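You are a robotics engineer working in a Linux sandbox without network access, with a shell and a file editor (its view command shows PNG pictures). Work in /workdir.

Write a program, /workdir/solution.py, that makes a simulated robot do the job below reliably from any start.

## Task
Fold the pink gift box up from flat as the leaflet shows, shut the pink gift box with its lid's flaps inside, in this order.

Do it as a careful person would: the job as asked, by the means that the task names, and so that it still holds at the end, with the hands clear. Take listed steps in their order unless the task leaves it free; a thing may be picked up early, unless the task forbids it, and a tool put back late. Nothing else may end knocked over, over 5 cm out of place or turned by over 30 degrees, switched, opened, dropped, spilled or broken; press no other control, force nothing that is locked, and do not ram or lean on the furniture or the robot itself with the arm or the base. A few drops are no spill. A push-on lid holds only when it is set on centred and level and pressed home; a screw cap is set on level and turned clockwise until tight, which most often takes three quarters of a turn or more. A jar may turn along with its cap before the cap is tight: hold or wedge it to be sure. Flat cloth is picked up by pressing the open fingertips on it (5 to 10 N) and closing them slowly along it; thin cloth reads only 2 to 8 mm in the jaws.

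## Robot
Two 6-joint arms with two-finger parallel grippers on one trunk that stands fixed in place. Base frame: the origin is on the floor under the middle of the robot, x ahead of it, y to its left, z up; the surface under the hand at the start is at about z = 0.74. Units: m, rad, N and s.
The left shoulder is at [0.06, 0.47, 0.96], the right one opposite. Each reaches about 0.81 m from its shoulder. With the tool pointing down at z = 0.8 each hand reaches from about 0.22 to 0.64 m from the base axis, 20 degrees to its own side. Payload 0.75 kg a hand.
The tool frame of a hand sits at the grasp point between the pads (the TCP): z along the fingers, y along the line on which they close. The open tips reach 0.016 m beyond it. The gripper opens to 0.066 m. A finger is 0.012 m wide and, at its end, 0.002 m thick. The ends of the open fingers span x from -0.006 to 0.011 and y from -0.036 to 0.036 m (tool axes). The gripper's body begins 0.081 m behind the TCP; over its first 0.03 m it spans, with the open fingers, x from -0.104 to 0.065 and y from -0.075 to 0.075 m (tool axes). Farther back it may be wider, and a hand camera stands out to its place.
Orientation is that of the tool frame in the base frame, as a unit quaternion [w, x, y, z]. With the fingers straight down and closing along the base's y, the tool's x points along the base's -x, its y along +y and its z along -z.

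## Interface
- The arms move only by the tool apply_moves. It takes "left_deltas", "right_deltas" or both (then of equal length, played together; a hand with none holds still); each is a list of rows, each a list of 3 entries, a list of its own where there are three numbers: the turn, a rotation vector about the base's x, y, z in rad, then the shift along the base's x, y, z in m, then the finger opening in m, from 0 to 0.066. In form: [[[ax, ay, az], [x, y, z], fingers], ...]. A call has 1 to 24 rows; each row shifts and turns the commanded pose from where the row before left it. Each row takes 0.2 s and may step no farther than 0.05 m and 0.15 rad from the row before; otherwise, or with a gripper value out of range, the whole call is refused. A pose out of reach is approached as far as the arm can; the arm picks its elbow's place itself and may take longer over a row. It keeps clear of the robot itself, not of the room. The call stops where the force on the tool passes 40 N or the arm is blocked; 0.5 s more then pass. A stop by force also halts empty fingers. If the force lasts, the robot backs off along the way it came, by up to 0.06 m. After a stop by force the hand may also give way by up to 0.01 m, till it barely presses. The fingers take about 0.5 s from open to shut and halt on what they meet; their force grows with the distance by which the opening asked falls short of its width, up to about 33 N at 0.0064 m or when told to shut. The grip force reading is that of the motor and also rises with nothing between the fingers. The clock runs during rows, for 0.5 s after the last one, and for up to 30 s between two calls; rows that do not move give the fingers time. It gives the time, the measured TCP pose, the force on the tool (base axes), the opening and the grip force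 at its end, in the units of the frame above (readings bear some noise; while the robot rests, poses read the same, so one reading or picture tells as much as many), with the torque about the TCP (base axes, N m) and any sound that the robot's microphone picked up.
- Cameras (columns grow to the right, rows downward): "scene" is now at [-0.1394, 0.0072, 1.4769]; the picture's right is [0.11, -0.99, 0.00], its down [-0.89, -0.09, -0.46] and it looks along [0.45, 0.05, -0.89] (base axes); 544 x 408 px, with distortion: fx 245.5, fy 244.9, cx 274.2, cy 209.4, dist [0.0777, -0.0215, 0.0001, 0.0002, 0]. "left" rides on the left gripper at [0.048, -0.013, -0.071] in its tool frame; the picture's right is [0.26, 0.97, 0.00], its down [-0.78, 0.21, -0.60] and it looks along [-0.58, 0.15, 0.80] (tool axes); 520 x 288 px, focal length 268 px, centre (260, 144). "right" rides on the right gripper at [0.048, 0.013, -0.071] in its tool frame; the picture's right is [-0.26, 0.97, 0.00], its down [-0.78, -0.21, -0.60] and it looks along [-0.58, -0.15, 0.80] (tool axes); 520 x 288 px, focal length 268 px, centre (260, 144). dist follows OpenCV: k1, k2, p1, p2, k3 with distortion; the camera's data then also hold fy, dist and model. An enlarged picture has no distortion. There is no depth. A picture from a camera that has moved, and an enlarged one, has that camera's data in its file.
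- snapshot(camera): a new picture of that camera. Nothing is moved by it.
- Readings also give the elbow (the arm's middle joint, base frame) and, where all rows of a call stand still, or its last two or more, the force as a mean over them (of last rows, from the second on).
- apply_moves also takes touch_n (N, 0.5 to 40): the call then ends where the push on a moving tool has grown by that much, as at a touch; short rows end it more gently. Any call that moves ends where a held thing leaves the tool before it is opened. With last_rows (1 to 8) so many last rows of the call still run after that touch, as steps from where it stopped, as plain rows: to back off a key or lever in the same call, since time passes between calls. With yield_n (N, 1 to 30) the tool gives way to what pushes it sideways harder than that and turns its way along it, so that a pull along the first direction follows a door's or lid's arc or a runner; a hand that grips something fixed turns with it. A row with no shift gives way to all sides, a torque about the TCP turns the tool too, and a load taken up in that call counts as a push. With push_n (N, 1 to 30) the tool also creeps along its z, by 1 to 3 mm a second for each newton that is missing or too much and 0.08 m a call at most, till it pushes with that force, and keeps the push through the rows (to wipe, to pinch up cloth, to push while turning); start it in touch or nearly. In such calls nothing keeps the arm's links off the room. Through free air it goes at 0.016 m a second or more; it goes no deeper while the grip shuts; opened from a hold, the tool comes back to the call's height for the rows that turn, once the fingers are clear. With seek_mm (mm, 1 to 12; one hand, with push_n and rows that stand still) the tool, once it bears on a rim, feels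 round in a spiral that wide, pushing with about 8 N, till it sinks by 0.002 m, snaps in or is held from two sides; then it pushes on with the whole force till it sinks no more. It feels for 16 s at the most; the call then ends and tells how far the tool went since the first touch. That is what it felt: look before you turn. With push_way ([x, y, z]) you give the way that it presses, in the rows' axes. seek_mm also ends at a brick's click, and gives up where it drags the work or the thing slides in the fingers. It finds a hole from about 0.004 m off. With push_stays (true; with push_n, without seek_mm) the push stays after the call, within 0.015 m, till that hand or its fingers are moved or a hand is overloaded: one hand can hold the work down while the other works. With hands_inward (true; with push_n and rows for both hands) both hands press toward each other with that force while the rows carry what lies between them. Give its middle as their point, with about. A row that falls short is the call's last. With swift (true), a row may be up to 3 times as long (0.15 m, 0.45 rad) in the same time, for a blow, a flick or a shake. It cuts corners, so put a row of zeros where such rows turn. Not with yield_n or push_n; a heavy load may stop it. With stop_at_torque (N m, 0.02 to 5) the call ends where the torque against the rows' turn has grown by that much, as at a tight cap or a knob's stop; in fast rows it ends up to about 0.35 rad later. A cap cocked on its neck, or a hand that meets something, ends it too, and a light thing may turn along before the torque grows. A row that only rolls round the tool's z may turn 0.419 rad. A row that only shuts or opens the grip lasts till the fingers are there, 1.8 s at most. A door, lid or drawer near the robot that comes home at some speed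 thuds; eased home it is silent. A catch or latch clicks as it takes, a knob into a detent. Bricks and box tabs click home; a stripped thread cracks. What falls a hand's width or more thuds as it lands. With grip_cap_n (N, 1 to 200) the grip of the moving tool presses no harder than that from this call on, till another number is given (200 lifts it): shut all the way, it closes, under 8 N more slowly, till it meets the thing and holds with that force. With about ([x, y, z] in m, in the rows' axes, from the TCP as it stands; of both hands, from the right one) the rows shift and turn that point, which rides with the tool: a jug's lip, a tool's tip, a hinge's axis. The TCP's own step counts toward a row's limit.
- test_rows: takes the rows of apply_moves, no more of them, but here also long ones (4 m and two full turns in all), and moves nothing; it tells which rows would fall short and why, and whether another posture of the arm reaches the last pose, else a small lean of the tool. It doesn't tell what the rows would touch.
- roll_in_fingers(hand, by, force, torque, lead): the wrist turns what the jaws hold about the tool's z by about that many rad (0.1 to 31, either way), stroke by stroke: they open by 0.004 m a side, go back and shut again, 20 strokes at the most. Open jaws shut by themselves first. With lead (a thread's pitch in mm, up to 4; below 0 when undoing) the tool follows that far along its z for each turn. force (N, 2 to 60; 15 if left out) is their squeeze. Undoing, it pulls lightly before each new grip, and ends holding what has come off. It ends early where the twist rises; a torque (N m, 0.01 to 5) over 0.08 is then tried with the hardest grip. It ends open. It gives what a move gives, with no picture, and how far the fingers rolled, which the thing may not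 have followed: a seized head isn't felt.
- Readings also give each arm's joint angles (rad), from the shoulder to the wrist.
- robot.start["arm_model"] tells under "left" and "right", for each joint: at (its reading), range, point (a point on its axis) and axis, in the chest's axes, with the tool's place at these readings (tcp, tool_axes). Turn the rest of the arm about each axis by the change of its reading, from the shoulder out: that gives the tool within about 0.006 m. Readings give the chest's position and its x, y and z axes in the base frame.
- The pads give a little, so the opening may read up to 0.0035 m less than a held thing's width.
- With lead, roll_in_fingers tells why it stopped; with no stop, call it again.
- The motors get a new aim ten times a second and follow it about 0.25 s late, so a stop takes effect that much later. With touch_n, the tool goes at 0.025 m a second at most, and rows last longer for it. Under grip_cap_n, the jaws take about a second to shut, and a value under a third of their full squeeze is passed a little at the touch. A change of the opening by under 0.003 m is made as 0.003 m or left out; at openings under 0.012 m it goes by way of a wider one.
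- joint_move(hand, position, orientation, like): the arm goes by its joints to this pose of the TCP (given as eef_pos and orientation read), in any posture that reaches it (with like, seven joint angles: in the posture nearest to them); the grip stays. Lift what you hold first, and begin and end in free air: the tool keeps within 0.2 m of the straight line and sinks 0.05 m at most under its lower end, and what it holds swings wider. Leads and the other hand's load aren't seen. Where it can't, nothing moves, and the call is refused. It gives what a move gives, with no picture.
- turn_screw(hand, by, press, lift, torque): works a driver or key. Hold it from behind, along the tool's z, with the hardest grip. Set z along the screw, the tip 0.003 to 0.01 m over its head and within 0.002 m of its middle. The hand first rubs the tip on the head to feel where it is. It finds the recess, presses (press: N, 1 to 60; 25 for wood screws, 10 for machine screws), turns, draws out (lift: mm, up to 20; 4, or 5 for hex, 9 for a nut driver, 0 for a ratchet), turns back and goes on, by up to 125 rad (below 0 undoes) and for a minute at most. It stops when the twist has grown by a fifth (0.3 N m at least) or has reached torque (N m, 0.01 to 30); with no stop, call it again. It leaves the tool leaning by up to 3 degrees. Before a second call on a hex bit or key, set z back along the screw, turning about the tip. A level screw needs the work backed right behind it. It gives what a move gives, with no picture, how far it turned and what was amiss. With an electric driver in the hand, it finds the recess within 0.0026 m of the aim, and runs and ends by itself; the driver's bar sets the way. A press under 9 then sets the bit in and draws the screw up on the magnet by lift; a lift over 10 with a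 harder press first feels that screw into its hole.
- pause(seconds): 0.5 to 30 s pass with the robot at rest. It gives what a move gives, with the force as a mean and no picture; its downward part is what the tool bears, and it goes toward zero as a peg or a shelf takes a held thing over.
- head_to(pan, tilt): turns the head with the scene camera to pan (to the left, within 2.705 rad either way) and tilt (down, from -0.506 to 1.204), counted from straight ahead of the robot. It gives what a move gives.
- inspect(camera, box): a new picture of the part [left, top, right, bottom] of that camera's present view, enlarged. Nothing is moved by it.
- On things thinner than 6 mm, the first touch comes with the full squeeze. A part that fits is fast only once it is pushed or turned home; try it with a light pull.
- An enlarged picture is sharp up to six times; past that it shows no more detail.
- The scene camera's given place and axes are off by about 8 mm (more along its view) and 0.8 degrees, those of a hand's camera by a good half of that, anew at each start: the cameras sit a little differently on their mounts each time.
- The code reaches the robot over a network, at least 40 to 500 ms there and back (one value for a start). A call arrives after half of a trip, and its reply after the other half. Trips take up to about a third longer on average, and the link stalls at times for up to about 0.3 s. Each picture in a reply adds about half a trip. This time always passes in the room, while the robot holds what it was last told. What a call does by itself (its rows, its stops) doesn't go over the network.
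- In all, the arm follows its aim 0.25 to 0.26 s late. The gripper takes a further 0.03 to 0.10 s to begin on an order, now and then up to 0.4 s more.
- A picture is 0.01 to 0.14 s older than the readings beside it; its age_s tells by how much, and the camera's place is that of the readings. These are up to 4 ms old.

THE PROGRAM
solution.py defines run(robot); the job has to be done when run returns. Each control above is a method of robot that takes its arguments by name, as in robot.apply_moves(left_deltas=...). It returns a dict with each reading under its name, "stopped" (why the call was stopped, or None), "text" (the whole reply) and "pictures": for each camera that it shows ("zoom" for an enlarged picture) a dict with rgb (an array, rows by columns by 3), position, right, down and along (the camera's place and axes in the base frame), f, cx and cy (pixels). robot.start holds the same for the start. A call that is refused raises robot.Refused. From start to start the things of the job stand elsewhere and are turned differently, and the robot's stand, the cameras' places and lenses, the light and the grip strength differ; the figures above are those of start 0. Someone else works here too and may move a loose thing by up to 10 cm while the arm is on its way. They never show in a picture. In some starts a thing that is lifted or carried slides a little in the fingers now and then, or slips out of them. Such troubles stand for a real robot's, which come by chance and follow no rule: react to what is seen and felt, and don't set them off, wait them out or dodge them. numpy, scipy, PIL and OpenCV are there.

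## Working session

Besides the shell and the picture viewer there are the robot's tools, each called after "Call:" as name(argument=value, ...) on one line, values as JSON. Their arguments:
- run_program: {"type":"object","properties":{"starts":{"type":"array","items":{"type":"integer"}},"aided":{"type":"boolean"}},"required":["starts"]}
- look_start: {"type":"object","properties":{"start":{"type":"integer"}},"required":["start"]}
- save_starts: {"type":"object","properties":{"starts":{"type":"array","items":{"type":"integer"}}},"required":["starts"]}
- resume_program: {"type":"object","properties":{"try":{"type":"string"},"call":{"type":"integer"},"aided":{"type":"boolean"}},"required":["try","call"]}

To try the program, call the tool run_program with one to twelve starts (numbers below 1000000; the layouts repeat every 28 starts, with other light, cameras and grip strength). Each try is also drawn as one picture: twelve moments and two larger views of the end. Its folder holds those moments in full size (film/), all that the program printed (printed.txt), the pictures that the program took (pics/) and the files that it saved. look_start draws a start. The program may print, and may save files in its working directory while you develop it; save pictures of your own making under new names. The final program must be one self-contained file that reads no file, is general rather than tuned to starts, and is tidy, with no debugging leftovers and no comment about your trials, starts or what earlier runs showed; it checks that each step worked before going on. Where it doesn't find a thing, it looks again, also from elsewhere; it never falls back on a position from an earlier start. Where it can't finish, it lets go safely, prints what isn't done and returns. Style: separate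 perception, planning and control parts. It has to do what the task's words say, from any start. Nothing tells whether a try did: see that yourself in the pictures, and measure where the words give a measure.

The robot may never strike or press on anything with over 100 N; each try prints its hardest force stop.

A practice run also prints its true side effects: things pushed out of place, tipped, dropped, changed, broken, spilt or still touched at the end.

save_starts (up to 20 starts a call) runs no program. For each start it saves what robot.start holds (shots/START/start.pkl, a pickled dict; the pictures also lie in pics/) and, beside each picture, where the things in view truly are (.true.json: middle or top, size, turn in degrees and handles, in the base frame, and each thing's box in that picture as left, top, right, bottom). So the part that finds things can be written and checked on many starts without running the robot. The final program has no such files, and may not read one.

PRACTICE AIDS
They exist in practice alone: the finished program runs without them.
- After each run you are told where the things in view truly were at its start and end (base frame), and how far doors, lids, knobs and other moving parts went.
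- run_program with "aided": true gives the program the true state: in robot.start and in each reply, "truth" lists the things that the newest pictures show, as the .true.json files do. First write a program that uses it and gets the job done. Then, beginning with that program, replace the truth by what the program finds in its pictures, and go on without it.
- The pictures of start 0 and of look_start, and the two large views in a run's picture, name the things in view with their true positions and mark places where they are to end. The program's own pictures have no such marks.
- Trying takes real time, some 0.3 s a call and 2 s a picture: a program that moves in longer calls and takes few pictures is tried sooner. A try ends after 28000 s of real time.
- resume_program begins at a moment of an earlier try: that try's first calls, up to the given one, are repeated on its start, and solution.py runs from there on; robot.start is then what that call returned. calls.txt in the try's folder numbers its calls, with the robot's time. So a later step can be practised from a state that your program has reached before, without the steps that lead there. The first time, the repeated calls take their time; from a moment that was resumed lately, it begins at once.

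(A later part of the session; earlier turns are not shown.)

```bash
cd /workdir && cat src/b_vision.py
```

```text
# ======================================================================== perception

def disc(radius):
    return cv2.getStructuringElement(cv2.MORPH_ELLIPSE, (2 * radius + 1, 2 * radius + 1))


def sample(image, pixels):
    return map_coordinates(image, [pixels[..., 1], pixels[..., 0]], order=1, mode='nearest')


class View:
    """A picture, sorted into pink card, the table's red rim and the robot's dark body."""

    def __init__(self, picture, camera):
        self.camera, self.focal = camera, picture['f']
        self.centre = np.array([picture['cx'], picture['cy']]) - 0.5
        rgb = cv2.GaussianBlur(picture['rgb'].astype(np.float32), (0, 0), 0.7)
        self.size = np.array(rgb.shape[1::-1])
        self.grey = rgb.mean(2)
        red, blue = ((rgb[..., k] - rgb[..., 1]) / (self.grey + 10) for k in (0, 2))
        self.rim = (red > 0.5) & (blue < 0.02)
        beside_rim = cv2.dilate(self.rim.astype(np.uint8), disc(2)) > 0
        sure = (red > 0.17) & ~beside_rim & (self.grey > 60)
        level = np.percentile(red[sure], 30) if sure.sum() > 300 else 0.27
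        self.card = np.clip((red - level) / 0.26 + 1.04, 0, 1) * ~beside_rim
        dark = (self.grey < 0.5 * np.percentile(self.grey, 85)) & (self.card < 0.7) & (red > level - 0.42) & ~beside_rim
        self.body = cv2.morphologyEx(dark.astype(np.uint8), cv2.MORPH_OPEN, disc(4))
        hidden = cv2.dilate(cv2.morphologyEx(self.body, cv2.MORPH_CLOSE, disc(5)), disc(4))
        hidden[[0, 1, -2, -1]] = hidden[:, [0, 1, -2, -1]] = 1
        self.hidden = hidden.astype(np.float32)

    def project(self, points):
        seen = self.camera.inverse()(points)
        return self.centre + self.focal * seen[..., :2] / np.maximum(seen[..., 2:], 1)

    def rays(self, pixels):
        flat = (pixels - self.centre) / self.focal
        return np.c_[flat, np.ones(len(flat))] @ self.camera.axes.T

    def on_level(self, pixels, z):
        rays = self.rays(pixels)
        return self.camera.origin + rays * ((z - self.camera.origin[2]) / rays[:, 2:])


MARKS = np.vstack([panel.marks for panel in PANELS])
MARK_WAYS = np.vstack([panel.ways for panel in PANELS])
MARK_PANEL = np.concatenate([[k] * len(panel.marks) for k, panel in enumerate(PANELS)])
Outline = namedtuple('Outline', 'marks pixels inward weight')
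Fit = namedtuple('Fit', 'place folds matched share spread')


def mark_points(frames, marks, shift=0.0):
    axes = np.array([frames[panel.name].axes for panel in PANELS])[MARK_PANEL[marks]]
    origins = np.array([frames[panel.name].origin for panel in PANELS])[MARK_PANEL[marks]]
    return np.einsum('nij,nj->ni', axes, MARKS[marks] + shift * MARK_WAYS[marks]) + origins


def cast(view, frames, pixels):
    """For each pixel: whether the modelled box shows a pink face there, and how far off."""
    rays = view.rays(pixels)
    depth, pink = np.full(len(rays), np.inf), np.zeros(len(rays), bool)
    for panel in PANELS:
        frame = frames[panel.name]
        planes = panel.planes @ frame.axes.T
        rate = planes @ rays.T + 1e-12
        reach = (panel.offsets - planes @ (view.camera.origin - frame.origin))[:, None] / rate
        entries = np.where(rate < 0, reach, -np.inf)
        entry = entries.max(0)
        hit = (entry < np.where(rate > 0, reach, np.inf).min(0)) & (entry > 0) & (entry < depth)
        depth[hit], pink[hit] = entry[hit], panel.pink[entries[:, hit].argmax(0)]
    return pink, depth


def outline(view, place, folds):
    """The model's borders of pink that this view should show."""
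    frames, marks = unfold(place, folds), np.arange(len(MARKS))
    points = mark_points(frames, marks)
    pixels, depth = view.project(points), view.camera.inverse()(points)[:, 2]
    keep = (depth > 30) & (sample(view.hidden, pixels) < 0.5)
    marks, pixels, depth = marks[keep], pixels[keep], depth[keep]
    along = view.project(mark_points(frames, marks, 1.0)) - pixels
    scale = np.linalg.norm(along, axis=1) + 1e-9
    across = along[:, ::-1] * [-1, 1] / scale[:, None]
    pink, far = (v.reshape(2, -1) for v in
                 cast(view, frames, np.vstack([pixels + 1.2 * across, pixels - 1.2 * across])))
    keep = (pink[0] != pink[1]) & (far.min(0) > depth - 6)
    inward = across * np.where(pink[0], 1, -1)[:, None]
    return Outline(marks[keep], pixels[keep], inward[keep], np.minimum(scale * 5 / 6, 1.5)[keep])


def border_offsets(view, edge, reach):
    """How far inward of each modelled border the nearest seen one lies (inf where none does)."""
    steps = np.arange(-reach - 2, reach + 3)
    probes = edge.pixels[:, None] + steps[:, None] * edge.inward[:, None]
    card = sample(view.card, probes)
    before, after = card[:, :-1], card[:, 1:]
    crossing = (before < 0.6) & (after >= 0.6) & (sample(view.hidden, probes)[:, 1:] < 0.5)
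    where = np.where(crossing, steps[:-1] + (0.6 - before) / np.maximum(after - before, 1e-6), np.inf)
    nearest = where[np.arange(len(where)), np.abs(where).argmin(1)]
    return np.where(np.abs(nearest) <= reach, nearest, np.inf)


def agreement(view, place, folds):
    """Borders that the picture bears out, less those that it lacks."""
    edge = outline(view, place, folds)
    return float(edge.weight @ (np.exp(-(border_offsets(view, edge, 6) / 3.5) ** 2) - 0.4))


def refine(view, place, folds, place_doubt, fold_doubt, reaches=(12, 8, 5, 3, 3)):
    """Least-squares fit of the box's place and of the named creases to the borders in a view.

    place_doubt: expected errors of the shift (mm) and turn (degrees), in the box's axes.
    """
    names = list(fold_doubt)
    doubt = np.r_[place_doubt, [fold_doubt[name] for name in names]]
    pivot = Frame(place.inverse()(view.on_level(view.size[None] / 2, place.origin[2])[0]).clip(-90, 200))

    def state(x):
        x = x * doubt
        moved = place @ pivot @ Frame(x[:3], from_vector(np.radians(x[3:6]))) @ pivot.inverse()
        return moved, {**folds, **{name: folds[name] + d for name, d in zip(names, x[6:])}}

    x, unit = np.zeros(len(doubt)), np.eye(len(doubt))
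    for reach in reaches:
        edge = outline(view, *state(x))
        offsets = border_offsets(view, edge, reach)
        found = np.isfinite(offsets)
        marks, inward, miss = edge.marks[found], edge.inward[found], offsets[found]
        moves = [view.project(mark_points(unfold(*state(x + 1e-3 * d)), marks)) - edge.pixels[found] for d in unit]
        slope = 1e3 * np.einsum('kni,ni->nk', np.array(moves), inward)
        step, soft = np.zeros(len(x)), float(reach)
        for _ in range(6):
            weight = edge.weight[found] / (1 + ((miss - slope @ step) / soft) ** 2) ** 2 / 6
            normal = slope.T * weight @ slope + unit
            step = np.linalg.solve(normal, slope.T @ (weight * miss) - x)
            soft = max(soft / 1.6, reach / 4, 1.2)
        x = x + step
    good = np.abs(miss - slope @ step) < 1.8
    matched = float(edge.weight[found][good].sum())
    spread = np.sqrt(np.diag(np.linalg.inv(normal))) * doubt
    return Fit(*state(x), matched, matched / max(edge.weight.sum(), 1), dict(zip([*'xyzabc', *names], spread)))
```

```bash
cd /workdir && cat dev/lib2.py
```

```text
import numpy as np, pickle, cv2, time
from scipy.spatial.transform import Rotation as Rot
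np.set_printoptions(precision=1,suppress=True,linewidth=200)
HANDS=('left','right')
SIGN={'left':np.array([-1,1,1,-1,1,-1.]),'right':np.ones(6)}
SH={'left':np.array([0.06,0.47,0.96]),'right':np.array([0.06,-0.47,0.96])}
LO=np.array([-3.05,-1.81,0.26,-3.0,-1.8,-3.0]); HI=np.array([3.05,1.21,3.1,3.0,2.17,3.0])
PLAY=np.array([0.003,0.015,0.007,0,0,0]); KP=np.array([60,300,230,60,100,20.])
def Ry(a): c,s=np.cos(a),np.sin(a); return np.array([[c,0,s],[0,1,0],[-s,0,c]])
def Rz(a): c,s=np.cos(a),np.sin(a); return np.array([[c,-s,0],[s,c,0],[0,0,1]])
def quatR(q): return Rot.from_quat([q[1],q[2],q[3],q[0]]).as_matrix()
def rv(R): return Rot.from_matrix(R).as_rotvec()
def Rv(v): return Rot.from_rotvec(np.asarray(v,float)).as_matrix()
def unit(v): v=np.asarray(v,float); return v/np.linalg.norm(v)
def frame(z,y):
    z=unit(z); y=np.asarray(y,float); y=unit(y-z*(y@z)); return np.c_[np.cross(y,z),y,z]
def wrap(a): return (a+np.pi)%(2*np.pi)-np.pi
rad=np.radians
UP=np.array([0,0,1.])
DOWN=frame([0,0,-1],[0,1,0])
def fk(h,q,jac=False):
    R0=Rz(q[0]); R1=R0@Ry(q[1]); E=SH[h]+R1@[0.05955,0,0.3]; R2=R1@Ry(q[2]); W=E+R2@[0,0,0.3]
    R3=R2@Rz(q[3]); R4=R3@Ry(q[4]); R=R4@Rz(q[5]); p=W+R[:,2]*0.1998
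    if not jac: return p,R
    ax=[R0[:,2],R0[:,1],R0[:,1],R2[:,2],R3[:,1],R[:,2]]; pt=[SH[h],SH[h],E,W,W,W]
    return p,R,np.array([np.r_[np.cross(a,p-o),a] for a,o in zip(ax,pt)]).T
def ik(h,p,R,near):
    W=p-0.1998*R[:,2]-SH[h]; q0=np.arctan2(W[1],W[0]); r=np.hypot(W[0],W[1]); d=np.linalg.norm(W)
    L=np.hypot(0.05955,0.3); b=np.arctan2(0.05955,0.3)
    e=np.arccos(np.clip((d*d-L*L-0.09)/(2*L*0.3),-1,1)); q1=np.arctan2(r,W[2])-np.arctan2(0.3*np.sin(e),L+0.3*np.cos(e))-b; q2=e+b
    M=(Rz(q0)@Ry(q1+q2)).T@R
    q4=np.arccos(np.clip(M[2,2],-1,1)); q3=np.arctan2(M[1,2],M[0,2]); q5=np.arctan2(M[2,1],-M[2,0])
    c=[near+wrap(np.array(x)-near) for x in ([q0,q1,q2,q3,q4,q5],[q0,q1,q2,q3+np.pi,-q4,q5+np.pi])]
    return min(c,key=lambda q:np.abs(q-near).sum())
def ok(q): return bool(np.all(q>LO) and np.all(q<HI))
class Arm:
    firm=False
    def __init__(s,h,r):
        s.h=h; s.read(r); s.qc=s.q.copy(); s.s=np.zeros(6); s.b=np.zeros(6); s.w=0.066; s.qd=s.q.copy(); s.push=np.zeros(3); s.load=np.zeros(6)
    def read(s,r):
        s.p=np.array(r[s.h+'_eef_pos']); s.R=quatR(r[s.h+'_orientation']); s.F=np.array(r[s.h+'_wrist_force']); s.width=r[s.h+'_gripper_width']
        s.q=ik(s.h,s.p,s.R,np.array(r[s.h+'_joint angles'])[[0,1,3,4,5,6]]*SIGN[s.h])
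    def reset(s):
        s.qc=s.q.copy(); s.qd=s.q.copy(); s.s=np.zeros(6); s.load=np.zeros(6); s.push=np.zeros(3)
    def learn(s):
        s.b=s.q-s.qc+PLAY*s.s+s.load
    def row(s,qd,w):
        load=fk(s.h,qd,True)[2][:3].T@s.push/KP
        gap=qd+load-(s.qc-PLAY*s.s+s.b)
        s.s=np.where(np.abs(gap)>0.0012,np.sign(gap),s.s)
        if s.firm: s.s=np.zeros(6)
        s.load=load; qc=qd+load-s.b+PLAY*s.s
        (p0,R0),(p1,R1)=fk(s.h,s.qc),fk(s.h,qc)
        s.qc=qc; s.qd=qd; s.w=w
        return rv(R1@R0.T),p1-p0,w
    def tip(s,side): return s.p+0.016*s.R[:,2]+side*s.width/2*s.R[:,1]
class Ctl:
    def __init__(s,robot,state=None):
        s.robot=robot; s.r=robot.start; s.log=[]; s.n=0; s.out=open('out.txt','w')
        s.arm={h:Arm(h,s.r) for h in HANDS}; s.mem={}
        if state:
            s.n=state['n']; s.mem=state.get('mem',{})
            for h in HANDS: s.arm[h].__dict__.update({k:(np.array(v) if isinstance(v,list) else v) for k,v in state['cmd'][h].items()})
    def say(s,*a): print(s.n,*a,file=s.out,flush=True)
    def call(s,name,**k):
        r=getattr(s.robot,name)(**k); s.n+=1
        if 'left_eef_pos' in r:
            s.r=r
            for a in s.arm.values(): a.read(r)
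        s.last=r
        s.log.append(dict(n=s.n,name=name,args=k,r={a:b for a,b in r.items() if a!='pictures'},cmd=None)); s.note()
        for l in r['text'].split('\n'):
            if any(w in l for w in ('reach','sound','heard','click','stopp','short','block','thud')): s.say('!!',l.replace('out of reach, approached as far as the arm can','').replace('(the readings are from after the stop); the commanded pose is now the measured one','')[:150])
        return r
    def note(s):
        s.log[-1]['cmd']={h:{k:(getattr(a,k).tolist() if k!='w' else a.w) for k in ('qc','s','b','w','qd','push','load')} for h,a in s.arm.items()}; s.log[-1]['mem']=dict(s.mem)
    def save(s): pickle.dump(s.log,open('log.pkl','wb'))
    def show(s,h,tag='',side=0):
        a=s.arm[h]; p,R=fk(h,a.qd)
        s.say(tag,h[0],'tip',s.local(a.tip(side)),'err',(a.p-p)*1000,'rot',np.degrees(rv(a.R@R.T)),'F',a.F,'w %.1f'%(a.width*1000),s.r.get('stopped') or '')
    def P(s,x,y,z):
        B=s.mem['box']; return np.array([B[0],B[1],0.74])+Rz(B[2])@np.array([x,y,z])/1000
    def V(s,*v): return Rz(s.mem['box'][2])@np.array(v,float)
    def local(s,p):
        B=s.mem['box']; return Rz(B[2]).T@(p-[B[0],B[1],0.74])*1000
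    def go(s,step=0.035,turn=0.11,wait=0,free=(),joint=False,may_stop=False,lag=0,**kw):
        paths={h:kw.pop(h) for h in HANDS if h in kw}
        paths={h:(p if isinstance(p,list) else [p]) for h,p in paths.items()}
        cur={h:(s.arm[h].qd,s.arm[h].w) for h in paths}; qs={h:[] for h in paths}
        for i in range(max(len(p) for p in paths.values())):
            seg={}
            for h,p in paths.items():
                w=p[min(i,len(p)-1)]; w=list(w)+[None]*(3-len(w)); p0,R0=fk(h,cur[h][0])
                seg[h]=(p0,R0,p0 if w[0] is None else np.array(w[0],float),R0 if w[1] is None else w[1],cur[h][1] if w[2] is None else w[2])
            if joint:
                goal={}
                for h,(p0,R0,p1,R1,w) in seg.items():
                    c=[wrap(ik(h,p1,R1,np.array([0,0.4,1.6,a,b,0]))) for a,b in ((0,1),(0,-1),(2,1),(-2,1),(2,-1),(-2,-1))]
                    c=[q for q in c if ok(q)]
                    if not c: raise ValueError(f'{h} unreachable {p1*1000} {wrap(ik(h,p1,R1,cur[h][0]))}')
                    goal[h]=min(c,key=lambda q:np.abs(q-cur[h][0]).sum()+3*(q[4]<0)+abs(q[3]))
                n=1
                for h in paths:
                    T=[fk(h,cur[h][0]+(goal[h]-cur[h][0])*k/20) for k in range(21)]
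                    n=max(n,int(np.ceil(20*max(max(np.linalg.norm(a[0]-b[0])/step,np.linalg.norm(rv(a[1]@b[1].T))/turn) for a,b in zip(T,T[1:])))),int(np.abs(goal[h]-cur[h][0]).max()/0.2))
                for h in paths:
                    qs[h]+=[(cur[h][0]+(goal[h]-cur[h][0])*k/n,seg[h][4]) for k in range(1,n+1)]; cur[h]=qs[h][-1]
                continue
            n=max(1,*[int(np.ceil(max(np.linalg.norm(g[2]-g[0])/step,np.linalg.norm(rv(g[3]@g[1].T))/turn)-1e-6)) for g in seg.values()])
            for h,(p0,R0,p1,R1,w) in seg.items():
                d=rv(R1@R0.T)
                for k in range(1,n+1):
                    q=ik(h,p0+(p1-p0)*k/n,Rv(d*k/n)@R0,cur[h][0])
                    if not ok(q): raise ValueError(f'{h} limit {q} at {p1*1000}')
                    cur[h]=(q,w); qs[h].append(cur[h])
        if lag:
            for h in paths: w=[s.arm[h].w]*lag+[x[1] for x in qs[h]]; q=[x[0] for x in qs[h]]; qs[h]=list(zip(q+[q[-1]]*lag,w))
        k0=0; N=len(next(iter(qs.values()))); again=6
        while k0 is not None:
            rows={h:[] for h in paths}; idx=[]
            for k in range(k0,N):
                rr={h:s.arm[h].row(*qs[h][k]) for h in paths}
                m=int(np.ceil(max(1e-6,*[max(np.linalg.norm(r[0])/0.145,np.linalg.norm(r[1])/0.048) for r in rr.values()]))); idx+=[k]*m
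                for h,r in rr.items(): rows[h]+=[[(r[0]/m).tolist(),(r[1]/m).tolist(),float(r[2])]]*m
            for h in paths: rows[h]+=[[[0,0,0],[0,0,0],float(s.arm[h].w)]]*wait
            idx+=[N-1]*wait; k0=None
            for a in range(0,len(idx),24):
                r=s.call('apply_moves',**{h+'_deltas':v[a:a+24] for h,v in rows.items()},**kw)
                if r['stopped']:
                    for h in paths: s.arm[h].reset()
                    s.note()
                    if 'left the tool' in r['stopped'] and again:
                        import re; again-=1; k0=idx[min(len(idx)-1,a+int(re.search(r'stopped in row (\d+)',r['text']).group(1))-1)]; break
                    if 'touch_n' not in kw and not may_stop: raise ValueError('stopped')
                    return r
                if 'out of reach' in r['text'] and 'short by 0.0 m' not in r['text']: raise ValueError('reach')
        for h in (paths if free is True else free): s.arm[h].learn()
        s.note()
        return r
    def snap(s,cam): return s.call('snapshot',camera=cam)['pictures'][cam]
    def truth(s): return {x['name'].replace('pink gift box','').strip():x for x in (s.last.get('truth') or [])}
    def zoom(s,P,half=0.15,tag=''):
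        p=s.scene
        d=np.array(P)-p['position']; z=d@p['along']
        u,v=p['cx']+p['f']*(d@p['right'])/z, p['cy']+p['f']*(d@p['down'])/z; k=p['f']*half/z
        r=s.call('inspect',camera='scene',box=[int(u-k),int(v-k*.75),int(u+k),int(v+k*.75)])
        s.keep(r['pictures']['zoom'],'z'+tag); s.angles(tag)
    def keep(s,p,tag):
        s.log[-1]['pic']=p; s.log[-1]['tag']=tag; cv2.imwrite(f'v{s.n:03d}_{tag}.png',p['rgb'][...,::-1])
    def hand(s,h,tag=''):
        p=s.snap(h); s.keep(p,h[0]); s.angles(tag)
    def angles(s,tag=''):
        t=s.truth(); ab=lambda n:''.join(w[0] for w in n.split()).upper() if ' ' in n else n
        s.say(tag,'box',*((t['']['centre'],t['']['yaw'],t[''].get('tilt')) if '' in t else ()),' '.join(f"{ab(n)}={x['now']:.0f}" for n,x in sorted(t.items()) if 'now' in x and abs(x['now'])>0.6))
    def locate(s):
        t=s.truth(); c=np.array(t['']['centre']); a=[]
        for n,off in (('left side',np.pi),('right side',0),('back wall',np.pi/2),('front wall',-np.pi/2)):
            if n in t: d=np.array(t[n]['pivot'])-c; a.append(np.exp(1j*(np.arctan2(d[1],d[0])-off)))
        s.mem['box']=[float(c[0]),float(c[1]),float(np.angle(sum(a)))]; s.note()
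def lean(az,tilt,roll=0):
    """tool leaning by tilt toward heading az (deg); roll 0: jaws level, camera underneath"""
    return Rz(rad(az))@Ry(-rad(tilt))@DOWN@Rz(rad(roll))
def tipto(tip,R,w=0.066,side=0):
    return (np.asarray(tip,float)-0.016*R[:,2]-side*w/2*R[:,1],R,w)
def run(robot):
    c=Ctl(robot,STATE)
    try:
        if STATE is None: c.call('head_to',pan=0,tilt=0.9)
        c.scene=c.snap('scene')
        if STATE is None: c.locate()
        main(c)
    except Exception:
        import traceback; c.say(traceback.format_exc().strip().split('\n')[-1]); c.scene=c.snap('scene'); c.zoom(c.P(0,0,0),0.25)
    finally: c.save()
```

```bash
cd /workdir && cat dev/prim.py
```

```text
def slack(h,poses):
    q=None; m=9
    for p,R,*_ in poses:
        if q is None: q=min((wrap(ik(h,p,R,np.array([0,0.4,1.6,a,b,0]))) for a,b in ((0,1),(0,-1),(2,1),(-2,1))),key=lambda q:3*(q[4]<0)+abs(q[3]))
        q=ik(h,p,R,q); m=min(m,(1.17-q[1])*2,q[2]-0.5,abs(q[4])-0.25,2.0-abs(q[4]),2.8-abs(q[3]),2.8-abs(q[5]))
    return m
def pick(h,cands,fn,enough=0.15):
    return max(cands,key=lambda x:min(enough,slack(h,fn(x))))
def hold(c,h,p,R,F=15):
    a=c.arm[h]
    if isinstance(R,tuple):
        az,t=R; x=pick(h,sorted([(u,v) for u in range(-30,31,10) for v in range(15,46,5)],key=lambda x:abs(x[0])/2+abs(x[1]-t)),lambda x:[tipto(p+UP*z,lean(az+x[0],x[1]),0) for z in (0.07,0)],0.1); R=lean(az+x[0],x[1])
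    c.go(**{h:tipto(p+UP*0.07,R,0)},joint=True,free=True,wait=1); c.go(**{h:tipto(p+UP*0.02,R,0)},free=True)
    c.go(**{h:tipto(p+UP*0.003,R,0)},step=0.006); a.push=-F*UP; c.go(**{h:(None,)})
def leave(c,h,dz=0.07):
    a=c.arm[h]; a.push=0*UP; c.go(**{h:[(a.p+UP*0.02,),(a.p+UP*dz,)]},free=True)
def relocate(c):
    c.scene=c.snap('scene')
    if type(c.robot).__name__!='M': c.locate()
def drag(c,goal):
    P=c.P; pts={'left':(-40,170),'right':(-40,-50)}; R={'left':lean(-70,20),'right':lean(70,25)}
    T=lambda z:{h:tipto(P(*pts[h],z),R[h],0) for h in HANDS}
    c.go(**T(60),joint=True,free=True,wait=1); c.go(**T(22),free=True); c.go(**T(6),step=0.006)
    for h in HANDS: c.arm[h].push=-9*UP
    c.go(**T(6)); off={h:c.arm[h].p-T(6)[h][0] for h in HANDS}; c.mem['box']=list(goal); extra={h:0*UP for h in HANDS}
    for k in range(3):
        c.go(**{h:(T(6)[h][0]+off[h]+extra[h],) for h in HANDS},step=0.012)
        e={h:(T(6)[h][0]+off[h]-c.arm[h].p)*[1,1,0] for h in HANDS}; c.say('drag',*[e[h]*1000 for h in HANDS])
        if max(np.linalg.norm(v) for v in e.values())<0.004: break
        for h in HANDS: extra[h]=extra[h]+e[h]
    for h in HANDS: c.arm[h].push=0*UP
    c.go(**{h:(c.arm[h].p,) for h in HANDS}); c.go(**{h:(c.arm[h].p+UP*0.08,) for h in HANDS},free=True); relocate(c)

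OTHER={'left':'right','right':'left'}
def azim(v): return np.degrees(np.arctan2(v[1],v[0]))
class Flap:
    """hinge point H, outward way, length L (mm); the tool leans by lam along the crease toward `toward`"""
    def __init__(s,H,out,L,toward,lam):
        s.H,s.out,s.L,s.lam,s.az=H,out,L,lam,azim(toward); s.axis=np.cross(out,UP); s.sd=np.sign(lean(s.az,0)[:,1]@out)
    def R(s,b,a=90): return Rv(s.axis*rad(b))@lean(s.az,np.interp(a,(30,90),s.lam))
    def fit(s,c,h,fn):
        want=s.lam
        def f(x): s.lam=x; return fn()
        s.lam=x=pick(h,sorted([(u,v) for u in range(0,51,5) for v in range(0,51,5) if abs(u-v)<=25],key=lambda x:abs(x[0]-want[0])+abs(x[1]-want[1])),f,0.1); c.say(h,'lean',x,'%.2f'%slack(h,f(x)))
    def at(s,u,z): return s.H+(s.out*u+UP*z)/1000
    def push(s,a,b,deep=12,bite=0,w=0.066,dz=0):
        """outer finger's inner face on the flap at angle a, tool tilted by b"""
        A,B=rad(a),rad(min(b,a-90) if a-90>b else b)
        if a-90<b: u,z=s.L*np.cos(A)+deep*np.sin(B)+(1.5-bite)*np.cos(B),s.L*np.sin(A)-deep*np.cos(B)+(1.5-bite)*np.sin(B)
        else: u,z=(s.L-deep)*np.cos(A)+(1.5-bite)*np.sin(A),(s.L-deep)*np.sin(A)-(1.5-bite)*np.cos(A)
        return tipto(s.at(u,z+dz),s.R(b,a),w,s.sd)
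    def grip(s,a,r,w=0.0,shift=0):
        return tipto(s.at(r*np.cos(rad(a)),r*np.sin(rad(a)))+shift,s.R(a-90),w)
def up(p,dz): return (p[0]+UP*dz,)+tuple(p[1:])
def come(c,h,pose,dz=0.06):
    c.go(**{h:up(pose,dz)},joint=True,free=True,wait=1); c.go(**{h:up(pose,0.012)},free=True); c.go(**{h:pose},step=0.012)

def carry(c,h,goal,lift=0.003):
    """move the box, which hand h grips, to the pose goal"""
    B=c.mem['box']; p,R=fk(h,c.arm[h].qd); T=Rz(goal[2]-B[2]); q=np.r_[goal[:2],0]+T@(p-np.r_[B[:2],0])
    c.go(**{h:[(p+UP*lift,),(q+UP*lift,T@R),(q,)]},step=0.02,turn=0.08,free=True,wait=1); c.mem['box']=list(goal); c.note()
def take(c,h,f,L):
    c.go(**{h:[f.push(a,b,d,bt) for a,b,d,bt in ((70,min(0,f.b/2),10,3),(80,min(0,f.b/4),10,3),(90,0,10,3),(105,0,10,3),(120,0,10,3))]},step=0.01); c.hand(h,'120')
    c.go(**{h:[f.push(95,0,12,0),f.push(90,0,L-18,-2)]},step=0.012); c.hand(h,'90')
    c.go(**{h:[f.push(90,0,L-18,0,w) for w in (0.05,0.035,0.02,0.008)]+[f.grip(90,18)]},wait=3); c.show(h,'grip')
def overbend(c,h,f,T,top=135):
    c.go(**{h:[f.grip(a,18,shift=UP*0.002) for a in np.linspace(90,top,4)[1:]]},wait=T*5); c.hand(h,'over'); c.go(**{h:[f.grip(a,18,shift=UP*0.002) for a in ((top+85)/2,85)]})
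def letgo(c,h,w=0.035,dz=0.06):
    p,R=fk(h,c.arm[h].qd); c.go(**{h:(p,R,w)},wait=2); c.go(**{h:(p+UP*dz,)},free=True)
def pair(c,Ym,X,L,dY=50,gam=56,T=3,goal=None,top=135,tl=33):
    P,V=c.P,c.V; g,p='right','left'
    hold(c,p,P(15,Ym+dY,3),(azim(V(0,-1,0)),33),13)
    near=Flap(P(-X,Ym-dY,1.5),V(-1,0,0),L,V(0,1,0),(15,20)); near.b=-18
    arc=lambda y:near.grip(90,18,shift=V(2*X*(1-np.cos(rad(y))),0,2*X*np.sin(rad(y)))/1000)
    near.fit(c,g,lambda:[near.push(a,b) for a,b in ((0,-18),(40,-18),(55,-15),(70,-10),(90,0),(120,0))]+[arc(gam),near.grip(top,18)])
    come(c,g,near.push(0,-18,13,-10))
    c.go(right=[near.push(0,-18,13,3)]+[near.push(a,-18,13-a/20,3) for a in (10,20,30,40,50,60)],step=0.007); c.hand(g,'60')
    take(c,g,near,L)
    leave(c,p); hold(c,p,P(X+L*0.55,Ym+dY*0.8,3),(azim(V(0,-1,0)),30),12)
    c.go(right=[arc(y) for y in np.linspace(0,gam,7)[1:]],step=0.02,may_stop=True); c.show(g,'T'); c.zoom(P(0,Ym,50),0.3,'T'); c.call('pause',seconds=T)
    a=c.arm[p]; a.push=0*UP; c.go(left=[(a.p+UP*0.02+V(0.005,0,0),),(a.p+UP*0.08+V(0.01,0.03,0),)],free=True)
    c.go(right=[arc(y) for y in np.linspace(gam,0,7)[1:]],step=0.02)
    overbend(c,g,near,T,top); letgo(c,g); relocate(c); c.angles('near done')
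    hold(c,g,P(-15,Ym-dY,3),(azim(V(0,1,0)),tl),13)
    far=Flap(P(X,Ym+dY,1.5),V(1,0,0),L,V(0,-1,0),(25,25)); far.b=0; a0=25; z0=lambda a:L*np.sin(rad(a))+1.5
    far.fit(c,p,lambda:[up(far.push(a0,0,8,-10),0.04),far.push(a0,0,8,-10),far.push(90,0),far.push(120,0),far.grip(top,18)])
    come(c,p,far.push(a0,0,z0(a0)-9,-10))
    c.go(left=[far.push(a,0,min(10,z0(a0)-9),4) for a in (a0,34,43,52,60)],step=0.007); c.hand(p,'60')
    take(c,p,far,L); leave(c,g); overbend(c,p,far,T,top)
    if goal: carry(c,p,goal)
    letgo(c,p); relocate(c); c.angles('far done')
def ear(c,h,sx,top=155,r=34,z=22,T=2,goal=None,tilt=9):
    P,V=c.P,c.V; sy=-1 if h=='right' else 1; sg=[1]
    def pose(al,w=0.0,dz=0,o=0):
        d=V(-sx*np.sin(rad(al)),sy*np.cos(rad(al)),0); n=V(sx*np.cos(rad(al)),sy*np.sin(rad(al)),0)
        T=Rv(V(0,sx,0)*rad(tilt*np.sin(rad(al))**0.7))
        return tipto(P(sx*91.5,sy*73.2,dz)+T@(UP*z+d*r+n*o)/1000,T@frame(-UP,n*sg[0]),w)
    def f(x): sg[0]=x; return [pose(0,dz=50,o=7)]+[pose(al) for al in np.linspace(0,top,6)]
    x=max((1,-1),key=lambda x:min(0.1,slack(h,f(x)))+0.01*(f(x)[3][1][:,0]@V(0,-sy,0))); c.say('ear',x,'%.2f'%slack(h,f(x))); f(x)
    p=pose(0,0.05,o=7); q=wrap(min((ik(h,p[0],p[1],np.array([0,.4,1.6,0,1,0])),),key=lambda q:0))
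    come(c,h,p,0.045); c.go(**{h:[pose(0,0.025,o=4),pose(0)]},wait=3); c.hand(h,'grip')
    c.go(**{h:[pose(al,dz=4) for al in np.linspace(0,top,9)]},turn=0.13,wait=T*5,may_stop=True); c.show(h); c.hand(h,'over')
    c.go(**{h:[pose(al,dz=2) for al in (130,105,85)]},turn=0.14)
    if goal: leave(c,OTHER[h]); carry(c,h,goal)
    letgo(c,h,0.03,0.05); c.hand(h,'off')
def wallgrip(c,h,X,Y,L,lam=20,r=18):
    P,V=c.P,c.V; f=Flap(P(X,Y,1.5),V(np.sign(X),0,0),L,V(0,1 if h=='right' else -1,0),(lam,lam))
    o=f.out*0.006; f.fit(c,h,lambda:[up(f.grip(90,r,shift=o),0.05),f.grip(90,r)])
    come(c,h,f.grip(90,r,0.05,o),0.045); c.go(**{h:[f.grip(90,r,0.025,o/2),f.grip(90,r)]},wait=3); c.show(h,'wall')
def front(c,X0=-10,lift=0.065):
    P,V=c.P,c.V; h='right'; g='left'
    f=Flap(P(X0,-76.6,1.5),V(0,-1,0),91,V(1,0,0),(0,0)); p0,R0=fk(g,c.arm[g].qd)
    inner=lambda y,z,b,w=0.0:tipto(f.at(-y,z-1.5),f.R(b),w,-f.sd)
    tilt=lambda k:(p0+UP*lift*k+V(0.183-np.sqrt(0.183**2-(lift*k)**2),0,0),)
    come(c,h,inner(-110,15,-52),0.05); c.go(left=[tilt(0.5),tilt(1)],step=0.02); c.hand(h,'lifted')
    c.go(right=inner(-73,15,-52),step=0.015); c.go(right=[inner(-71,30,-52),inner(-66,42,-50)],left=[tilt(0.6),tilt(0)],step=0.012); c.hand(h,'down')
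    c.go(right=[inner(-74*np.cos(rad(a)),74*np.sin(rad(a)),b) for a,b in ((45,-50),(60,-45),(75,-40),(90,-35))],step=0.015); c.hand(h,'90')
    def over(ph,b,w=None,rho=30):
        y,z=3+rho*np.sin(rad(ph))+1.5*-np.cos(rad(ph)),45+rho*np.cos(rad(ph))+1.5*np.sin(rad(ph))
        return inner(y,z,b,(y+1.5)/np.cos(rad(b))/1000 if w is None else w)
    c.go(right=[over(25,-30,0.02),over(50,-25,0.045),over(70,-25,0.055),over(90,-25,0.055)],step=0.012); c.hand(h,'flat'); c.zoom(P(0,-50,20),0.17)
    c.go(right=[over(105,-25),over(120,-20),over(135,-13)],step=0.007); c.hand(h,'135'); c.show(h)
    c.go(right=[over(150,-6),over(165,0),over(180,0,rho=26)],step=0.007,wait=2); c.hand(h,'180'); c.show(h)
    c.go(right=(None,None,0),wait=4); c.hand(h,'shut'); c.show(h)

def lidframe(c,bw,psi):
    H=c.P(0,76.6+43*np.cos(rad(bw)),1.5+43*np.sin(rad(bw))); es=c.V(0,np.cos(rad(psi)),np.sin(rad(psi))); ed=c.V(0,-np.sin(rad(psi)),np.cos(rad(psi)))
    return lambda X,s,d:H+(c.V(X,0,0)+es*s+ed*d)/1000
def curlgeo(f,a0,deep):
    pt=lambda a,r:np.array([r*np.cos(rad(a))+1.5*np.sin(rad(a)),r*np.sin(rad(a))-1.5*np.cos(rad(a))-1.5])
    E=pt(a0,f.L); u=E[0]-np.sqrt(66**2+deep**2-E[1]**2)
    deep0=deep
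    def bw(a):
        deep=np.interp(a,(a0,100),(deep0,deep0-3))
        D=pt(a,f.L)-[u,0]; n=np.linalg.norm(D); b=np.degrees(np.arctan2(D[1],D[0])-np.arcsin(min(1,deep/n)))
        if a<=90+b: return b,np.sqrt(n*n-deep*deep)
        D=pt(a,f.L-deep)-[u,0]; return np.degrees(np.arctan2(D[1],D[0])),np.linalg.norm(D)
    def pose(a,w=None,du=0,dz=0):
        b,ww=bw(a); return tipto(f.at(u+du,1.5+dz),f.R(b,a),(ww if w is None else w)/1000,-f.sd)
    return bw,pose
def curl(c,h,f,a0,a1,deep,F=15,T=1,near=False,fit=True):
    a=c.arm[h]; bw,pose=curlgeo(f,a0,deep); As=np.linspace(a0,a1,int((a1-a0)/10)+1)
    if fit: f.fit(c,h,lambda:[pose(a0,du=10,dz=40)]+[pose(x) for x in As])
    if near: c.go(**{h:pose(a0,du=10,dz=10)},step=0.02,free=True)
    else: come(c,h,pose(a0,du=10,dz=6),0.05)
    c.go(**{h:[pose(a0,du=-3,dz=4),pose(a0,du=-3)]},step=0.006); a.push=-F*UP; c.go(**{h:pose(a0,du=-3)},wait=1); c.go(**{h:pose(a0,62.5,-3)},wait=1); c.hand(h,'pin')
    way=[pose(x,min(62.5,bw(x)[1]-3),-3) for x in As]; k=len(way)//2
    c.go(**{h:way[:k]},lag=1,turn=0.07); c.hand(h,'%d'%As[k-1]); c.go(**{h:way[k:]},wait=5*T,lag=1,turn=0.07); c.hand(h,'%d'%a1); c.show(h,side=-f.sd)
    rest=0.65*(a1-25); a.push=-4*UP; c.go(**{h:[pose(x,du=-3,dz=1) for x in np.linspace(a1,max(a0,rest-10),8)]},lag=2,turn=0.14); a.push=0*UP
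    c.go(**{h:pose(max(a0,rest-10),66,3,8)},step=0.01,lag=2); c.hand(h,'rest'); return rest

def wallhold(c,X=10):
    hold(c,'right',c.P(X,-58,42),lean(azim(c.V(0,1,0)),50,180),13)
def rollsign(az,t,way): return max((90,-90),key=lambda r:-lean(az,t,r)[:,0]@way)

def rise2(c,h,f,a0,F=4):
    b=-18 if a0==0 else -5; a=c.arm[h]; o=c.arm[OTHER[h]]; z0=f.L*np.sin(rad(a0))+1.5; deep=16 if a0==0 else z0-6; g=90+b*0.8
    come(c,h,f.push(a0,b,deep,-10)); c.go(**{h:f.push(a0,b,deep,1)},step=0.006); a.push=-f.out*F; o.push=o.push+f.out*F*0.6
    c.go(**{h:[f.push(x,b,deep-x/20 if a0==0 else deep,2) for x in np.linspace(a0,70,8)],OTHER[h]:(None,)},step=0.007); c.hand(h,'70'); c.show(h,side=f.sd)
    a.push=-f.out*F/2; c.go(**{h:[f.push(g,g-90,17,0,w) for w in (0.066,0.05,0.035,0.02,0.008)]+[f.grip(g,18)]},wait=3); a.push=0*UP; o.push=o.push*[0,0,1]
    c.go(**{h:f.grip(90,18),OTHER[h]:(None,)}); c.hand(h,'grip'); c.show(h)
def bend(c,h,f,top,T=1):
    c.go(**{h:[f.grip(a,18,shift=UP*0.002) for a in np.linspace(90,top,4)[1:]]},wait=T*5); c.hand(h,'over'); rest=0.55*top
    c.go(**{h:[f.grip(a,18,shift=UP*0.001) for a in np.linspace(top,rest,4)[1:]]}); return rest

def now(c,n,d): return d if type(c.robot).__name__=='M' else c.truth().get(n,{'now':d})['now']
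def frontcarry(c,h,goal):
    f=Flap(c.P(0,-73.2,1.5),c.V(0,-1,0),43,c.V(1,0,0),(0,0)); come(c,h,f.grip(90,22,0.045),0.05); c.go(**{h:f.grip(90,22)},wait=3); carry(c,h,goal); letgo(c,h,0.04); relocate(c)
def backoff(c,d=0.07):
    a=c.arm['left']; a.push=0*UP; c.go(left=(a.p+c.V(0,d,0),),free=True)
def shove(c,bw,t,w,r=30,off=0,X=0):
    az=azim(c.V(0,-1,0)); R=lean(az,t,rollsign(az,t,c.V(1,0,0))); o=1.5+off
    return tipto(c.P(X,76.6+r*np.cos(rad(bw))+o*np.sin(rad(bw)),1.5+r*np.sin(rad(bw))-o*np.cos(rad(bw))),R,w,-np.sign(R[2,1]))

def flatten(c,h,f,u=-42,deep=9,F=22,T=2):
    a=c.arm[h]; pt=lambda a,r:np.array([r*np.cos(rad(a))+1.5*np.sin(rad(a)),r*np.sin(rad(a))-1.5*np.cos(rad(a))-1.5])
    def bw(a):
        D=pt(a,f.L)-[u,0]; n=np.linalg.norm(D); b=np.degrees(np.arctan2(D[1],D[0])-np.arcsin(min(1,deep/n)))
        if a<=90+b: return b,np.sqrt(n*n-deep*deep)
        D=pt(a,f.L-deep)-[u,0]; return np.degrees(np.arctan2(D[1],D[0])),np.linalg.norm(D)
    def pose(a,w=None,du=0,dz=0):
        b,ww=bw(a); return tipto(f.at(u+du,1.5+dz),f.R(b,90),(max(0,ww-2) if w is None else w)/1000,-f.sd)
    As=np.linspace(75,178,12); f.fit(c,h,lambda:[pose(x) for x in As])
    c.go(**{h:pose(72,66,6,10)},step=0.02,free=True,wait=1); c.go(**{h:[pose(72,66,0,4),pose(72,66)]},step=0.006)
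    a.push=-F*UP; a.firm=True; c.go(**{h:pose(72,66)},wait=1); c.hand(h,'pin'); c.show(h,side=-f.sd)
    for k in (0,4,8): c.go(**{h:[pose(x) for x in As[k:k+4]]},lag=1,turn=0.07,wait=5*T*(k==8)); c.hand(h,'%d'%As[k+3]); c.show(h,side=-f.sd)
    a.push=-12*UP; c.go(**{h:[pose(x,dz=1) for x in np.linspace(178,88,8)]},lag=2,turn=0.14); a.push=0*UP; a.firm=False
    c.go(**{h:pose(88,60,3,8)},step=0.01,lag=2); c.hand(h,'rest')
def tilt(c,h,top=94,X=-25,T=4):
    f=Flap(c.P(X,-73.2,1.5),c.V(0,-1,0),43,c.V(1,0,0),(0,0)); p,R,_=f.grip(90,16); O=c.P(0,76.6,1.5); a=c.arm[h]
    def pose(g): T=Rv(c.V(-1,0,0)*rad(g)); return O+T@(p-O)+UP*0.004*g/90,T@R,0
    come(c,h,f.grip(90,16,0.045),0.055); c.go(**{h:pose(0)},wait=3)
    c.go(**{h:[pose(g) for g in np.linspace(0,top,10)]},step=0.025,wait=5*T); c.zoom(c.P(0,60,50),0.22,'top'); c.show(h)
    c.go(**{h:[pose(g) for g in np.linspace(top,0,10)]},step=0.03); letgo(c,h,0.04,0.12); relocate(c); c.angles('tilted')
def shut(c):
    P,V=c.P,c.V; p='left'; g='right'; a=c.arm[p]; b=c.arm[g]; Z=lambda t:c.zoom(P(0,0,50),0.18,t); W=0.066
    wallhold(c,0); relocate(c); s=shove(c,42,70,W,36); sh=lambda y,z:(s[0]+V(0,y,z),s[1],W)
    c.go(left=tipto(P(0,260,240),lean(-90,20)),joint=True); c.go(left=sh(0.19,0.10),joint=True,free=True,wait=1); c.go(left=[sh(0.17,0.01),sh(0.15,0.004)],free=True,wait=1)
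    c.go(left=[sh(0.12,0.004),sh(0.085,0.04),sh(0.04,0.05),sh(0.03,0.004)],step=0.02); Z('up'); c.go(left=s,step=0.01); Z('at'); c.show(p)
    a.push=V(0,-2,0); c.go(left=[shove(c,x,t,W,r) for x,r,t in ((52,36,71),(63,35,73),(75,34,73))],step=0.006); Z('75')
    a.push=V(0,-5,0); b.push=b.push+V(0,3,0)
    c.go(left=[shove(c,x,70,W,33) for x in (85,92)],right=(None,),step=0.006); Z('90'); c.show(p)
    for t in (50,40,33): c.go(left=shove(c,92,t,W,33),turn=0.05,wait=1); Z('t%d'%t); c.show(p)
def tuck(c):
    P,V=c.P,c.V; p='left'; g='right'; a=c.arm[p]; b=c.arm[g]; Z=lambda t:c.zoom(P(0,0,50),0.18,t); W=0.066
    a.push=0*UP; b.push=b.push*[0,0,1]; c.go(left=(None,),right=(None,)); b.push=0*UP; c.go(right=[(b.p+V(0,-0.005,0.008),),(b.p+V(0,-0.06,0.015),)],free=True); Z('left'); 
    az=azim(V(0,1,0)); R=lean(az,27,rollsign(az,27,V(1,0,0))); T=lambda y,z:tipto(P(0,y,z),R,0)
    c.go(right=T(-125,60),joint=True,free=True,wait=1); c.go(left=shove(c,90,28,W,33),right=T(-100,54),step=0.01); Z('160')
    b.push=V(0,3,0); a.push=V(0,-2,0); c.go(right=[T(-80,53),T(-60,51)],left=(None,),step=0.007); Z('flap'); c.show(g)
    c.go(right=T(-60,42),left=shove(c,90,19,W,33),step=0.003); Z('in'); c.show(g)
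    b.push=0*UP; a.push=-3*UP; c.go(right=[T(-67,52),T(-90,70),T(-90,95)],left=(None,),step=0.008); Z('out')
    c.go(right=[T(-45,95),T(-45,70)]); c.go(right=T(-45,42),step=0.005,wait=3); Z('home'); c.show(g)
    a.push=0*UP; c.go(left=[(a.p+V(0,0.015,0.015),),(a.p+V(0,0.06,0.08),)],free=True); c.go(right=[T(-45,60),T(-100,150)],step=0.02); Z('free'); c.call('pause',seconds=10); Z('end')
def corner(c,psi,t,w,s=25,dz=0,bw=86):
    az=azim(c.V(0,1,0)); R=lean(az,t,rollsign(az,20,c.V(1,0,0))); side=np.sign(R[:,1]@c.V(0,1,0))
    return tipto(lidframe(c,bw,psi)(0,143.1-s,-1.5)+UP*dz/1000,R,w/1000,side)
```

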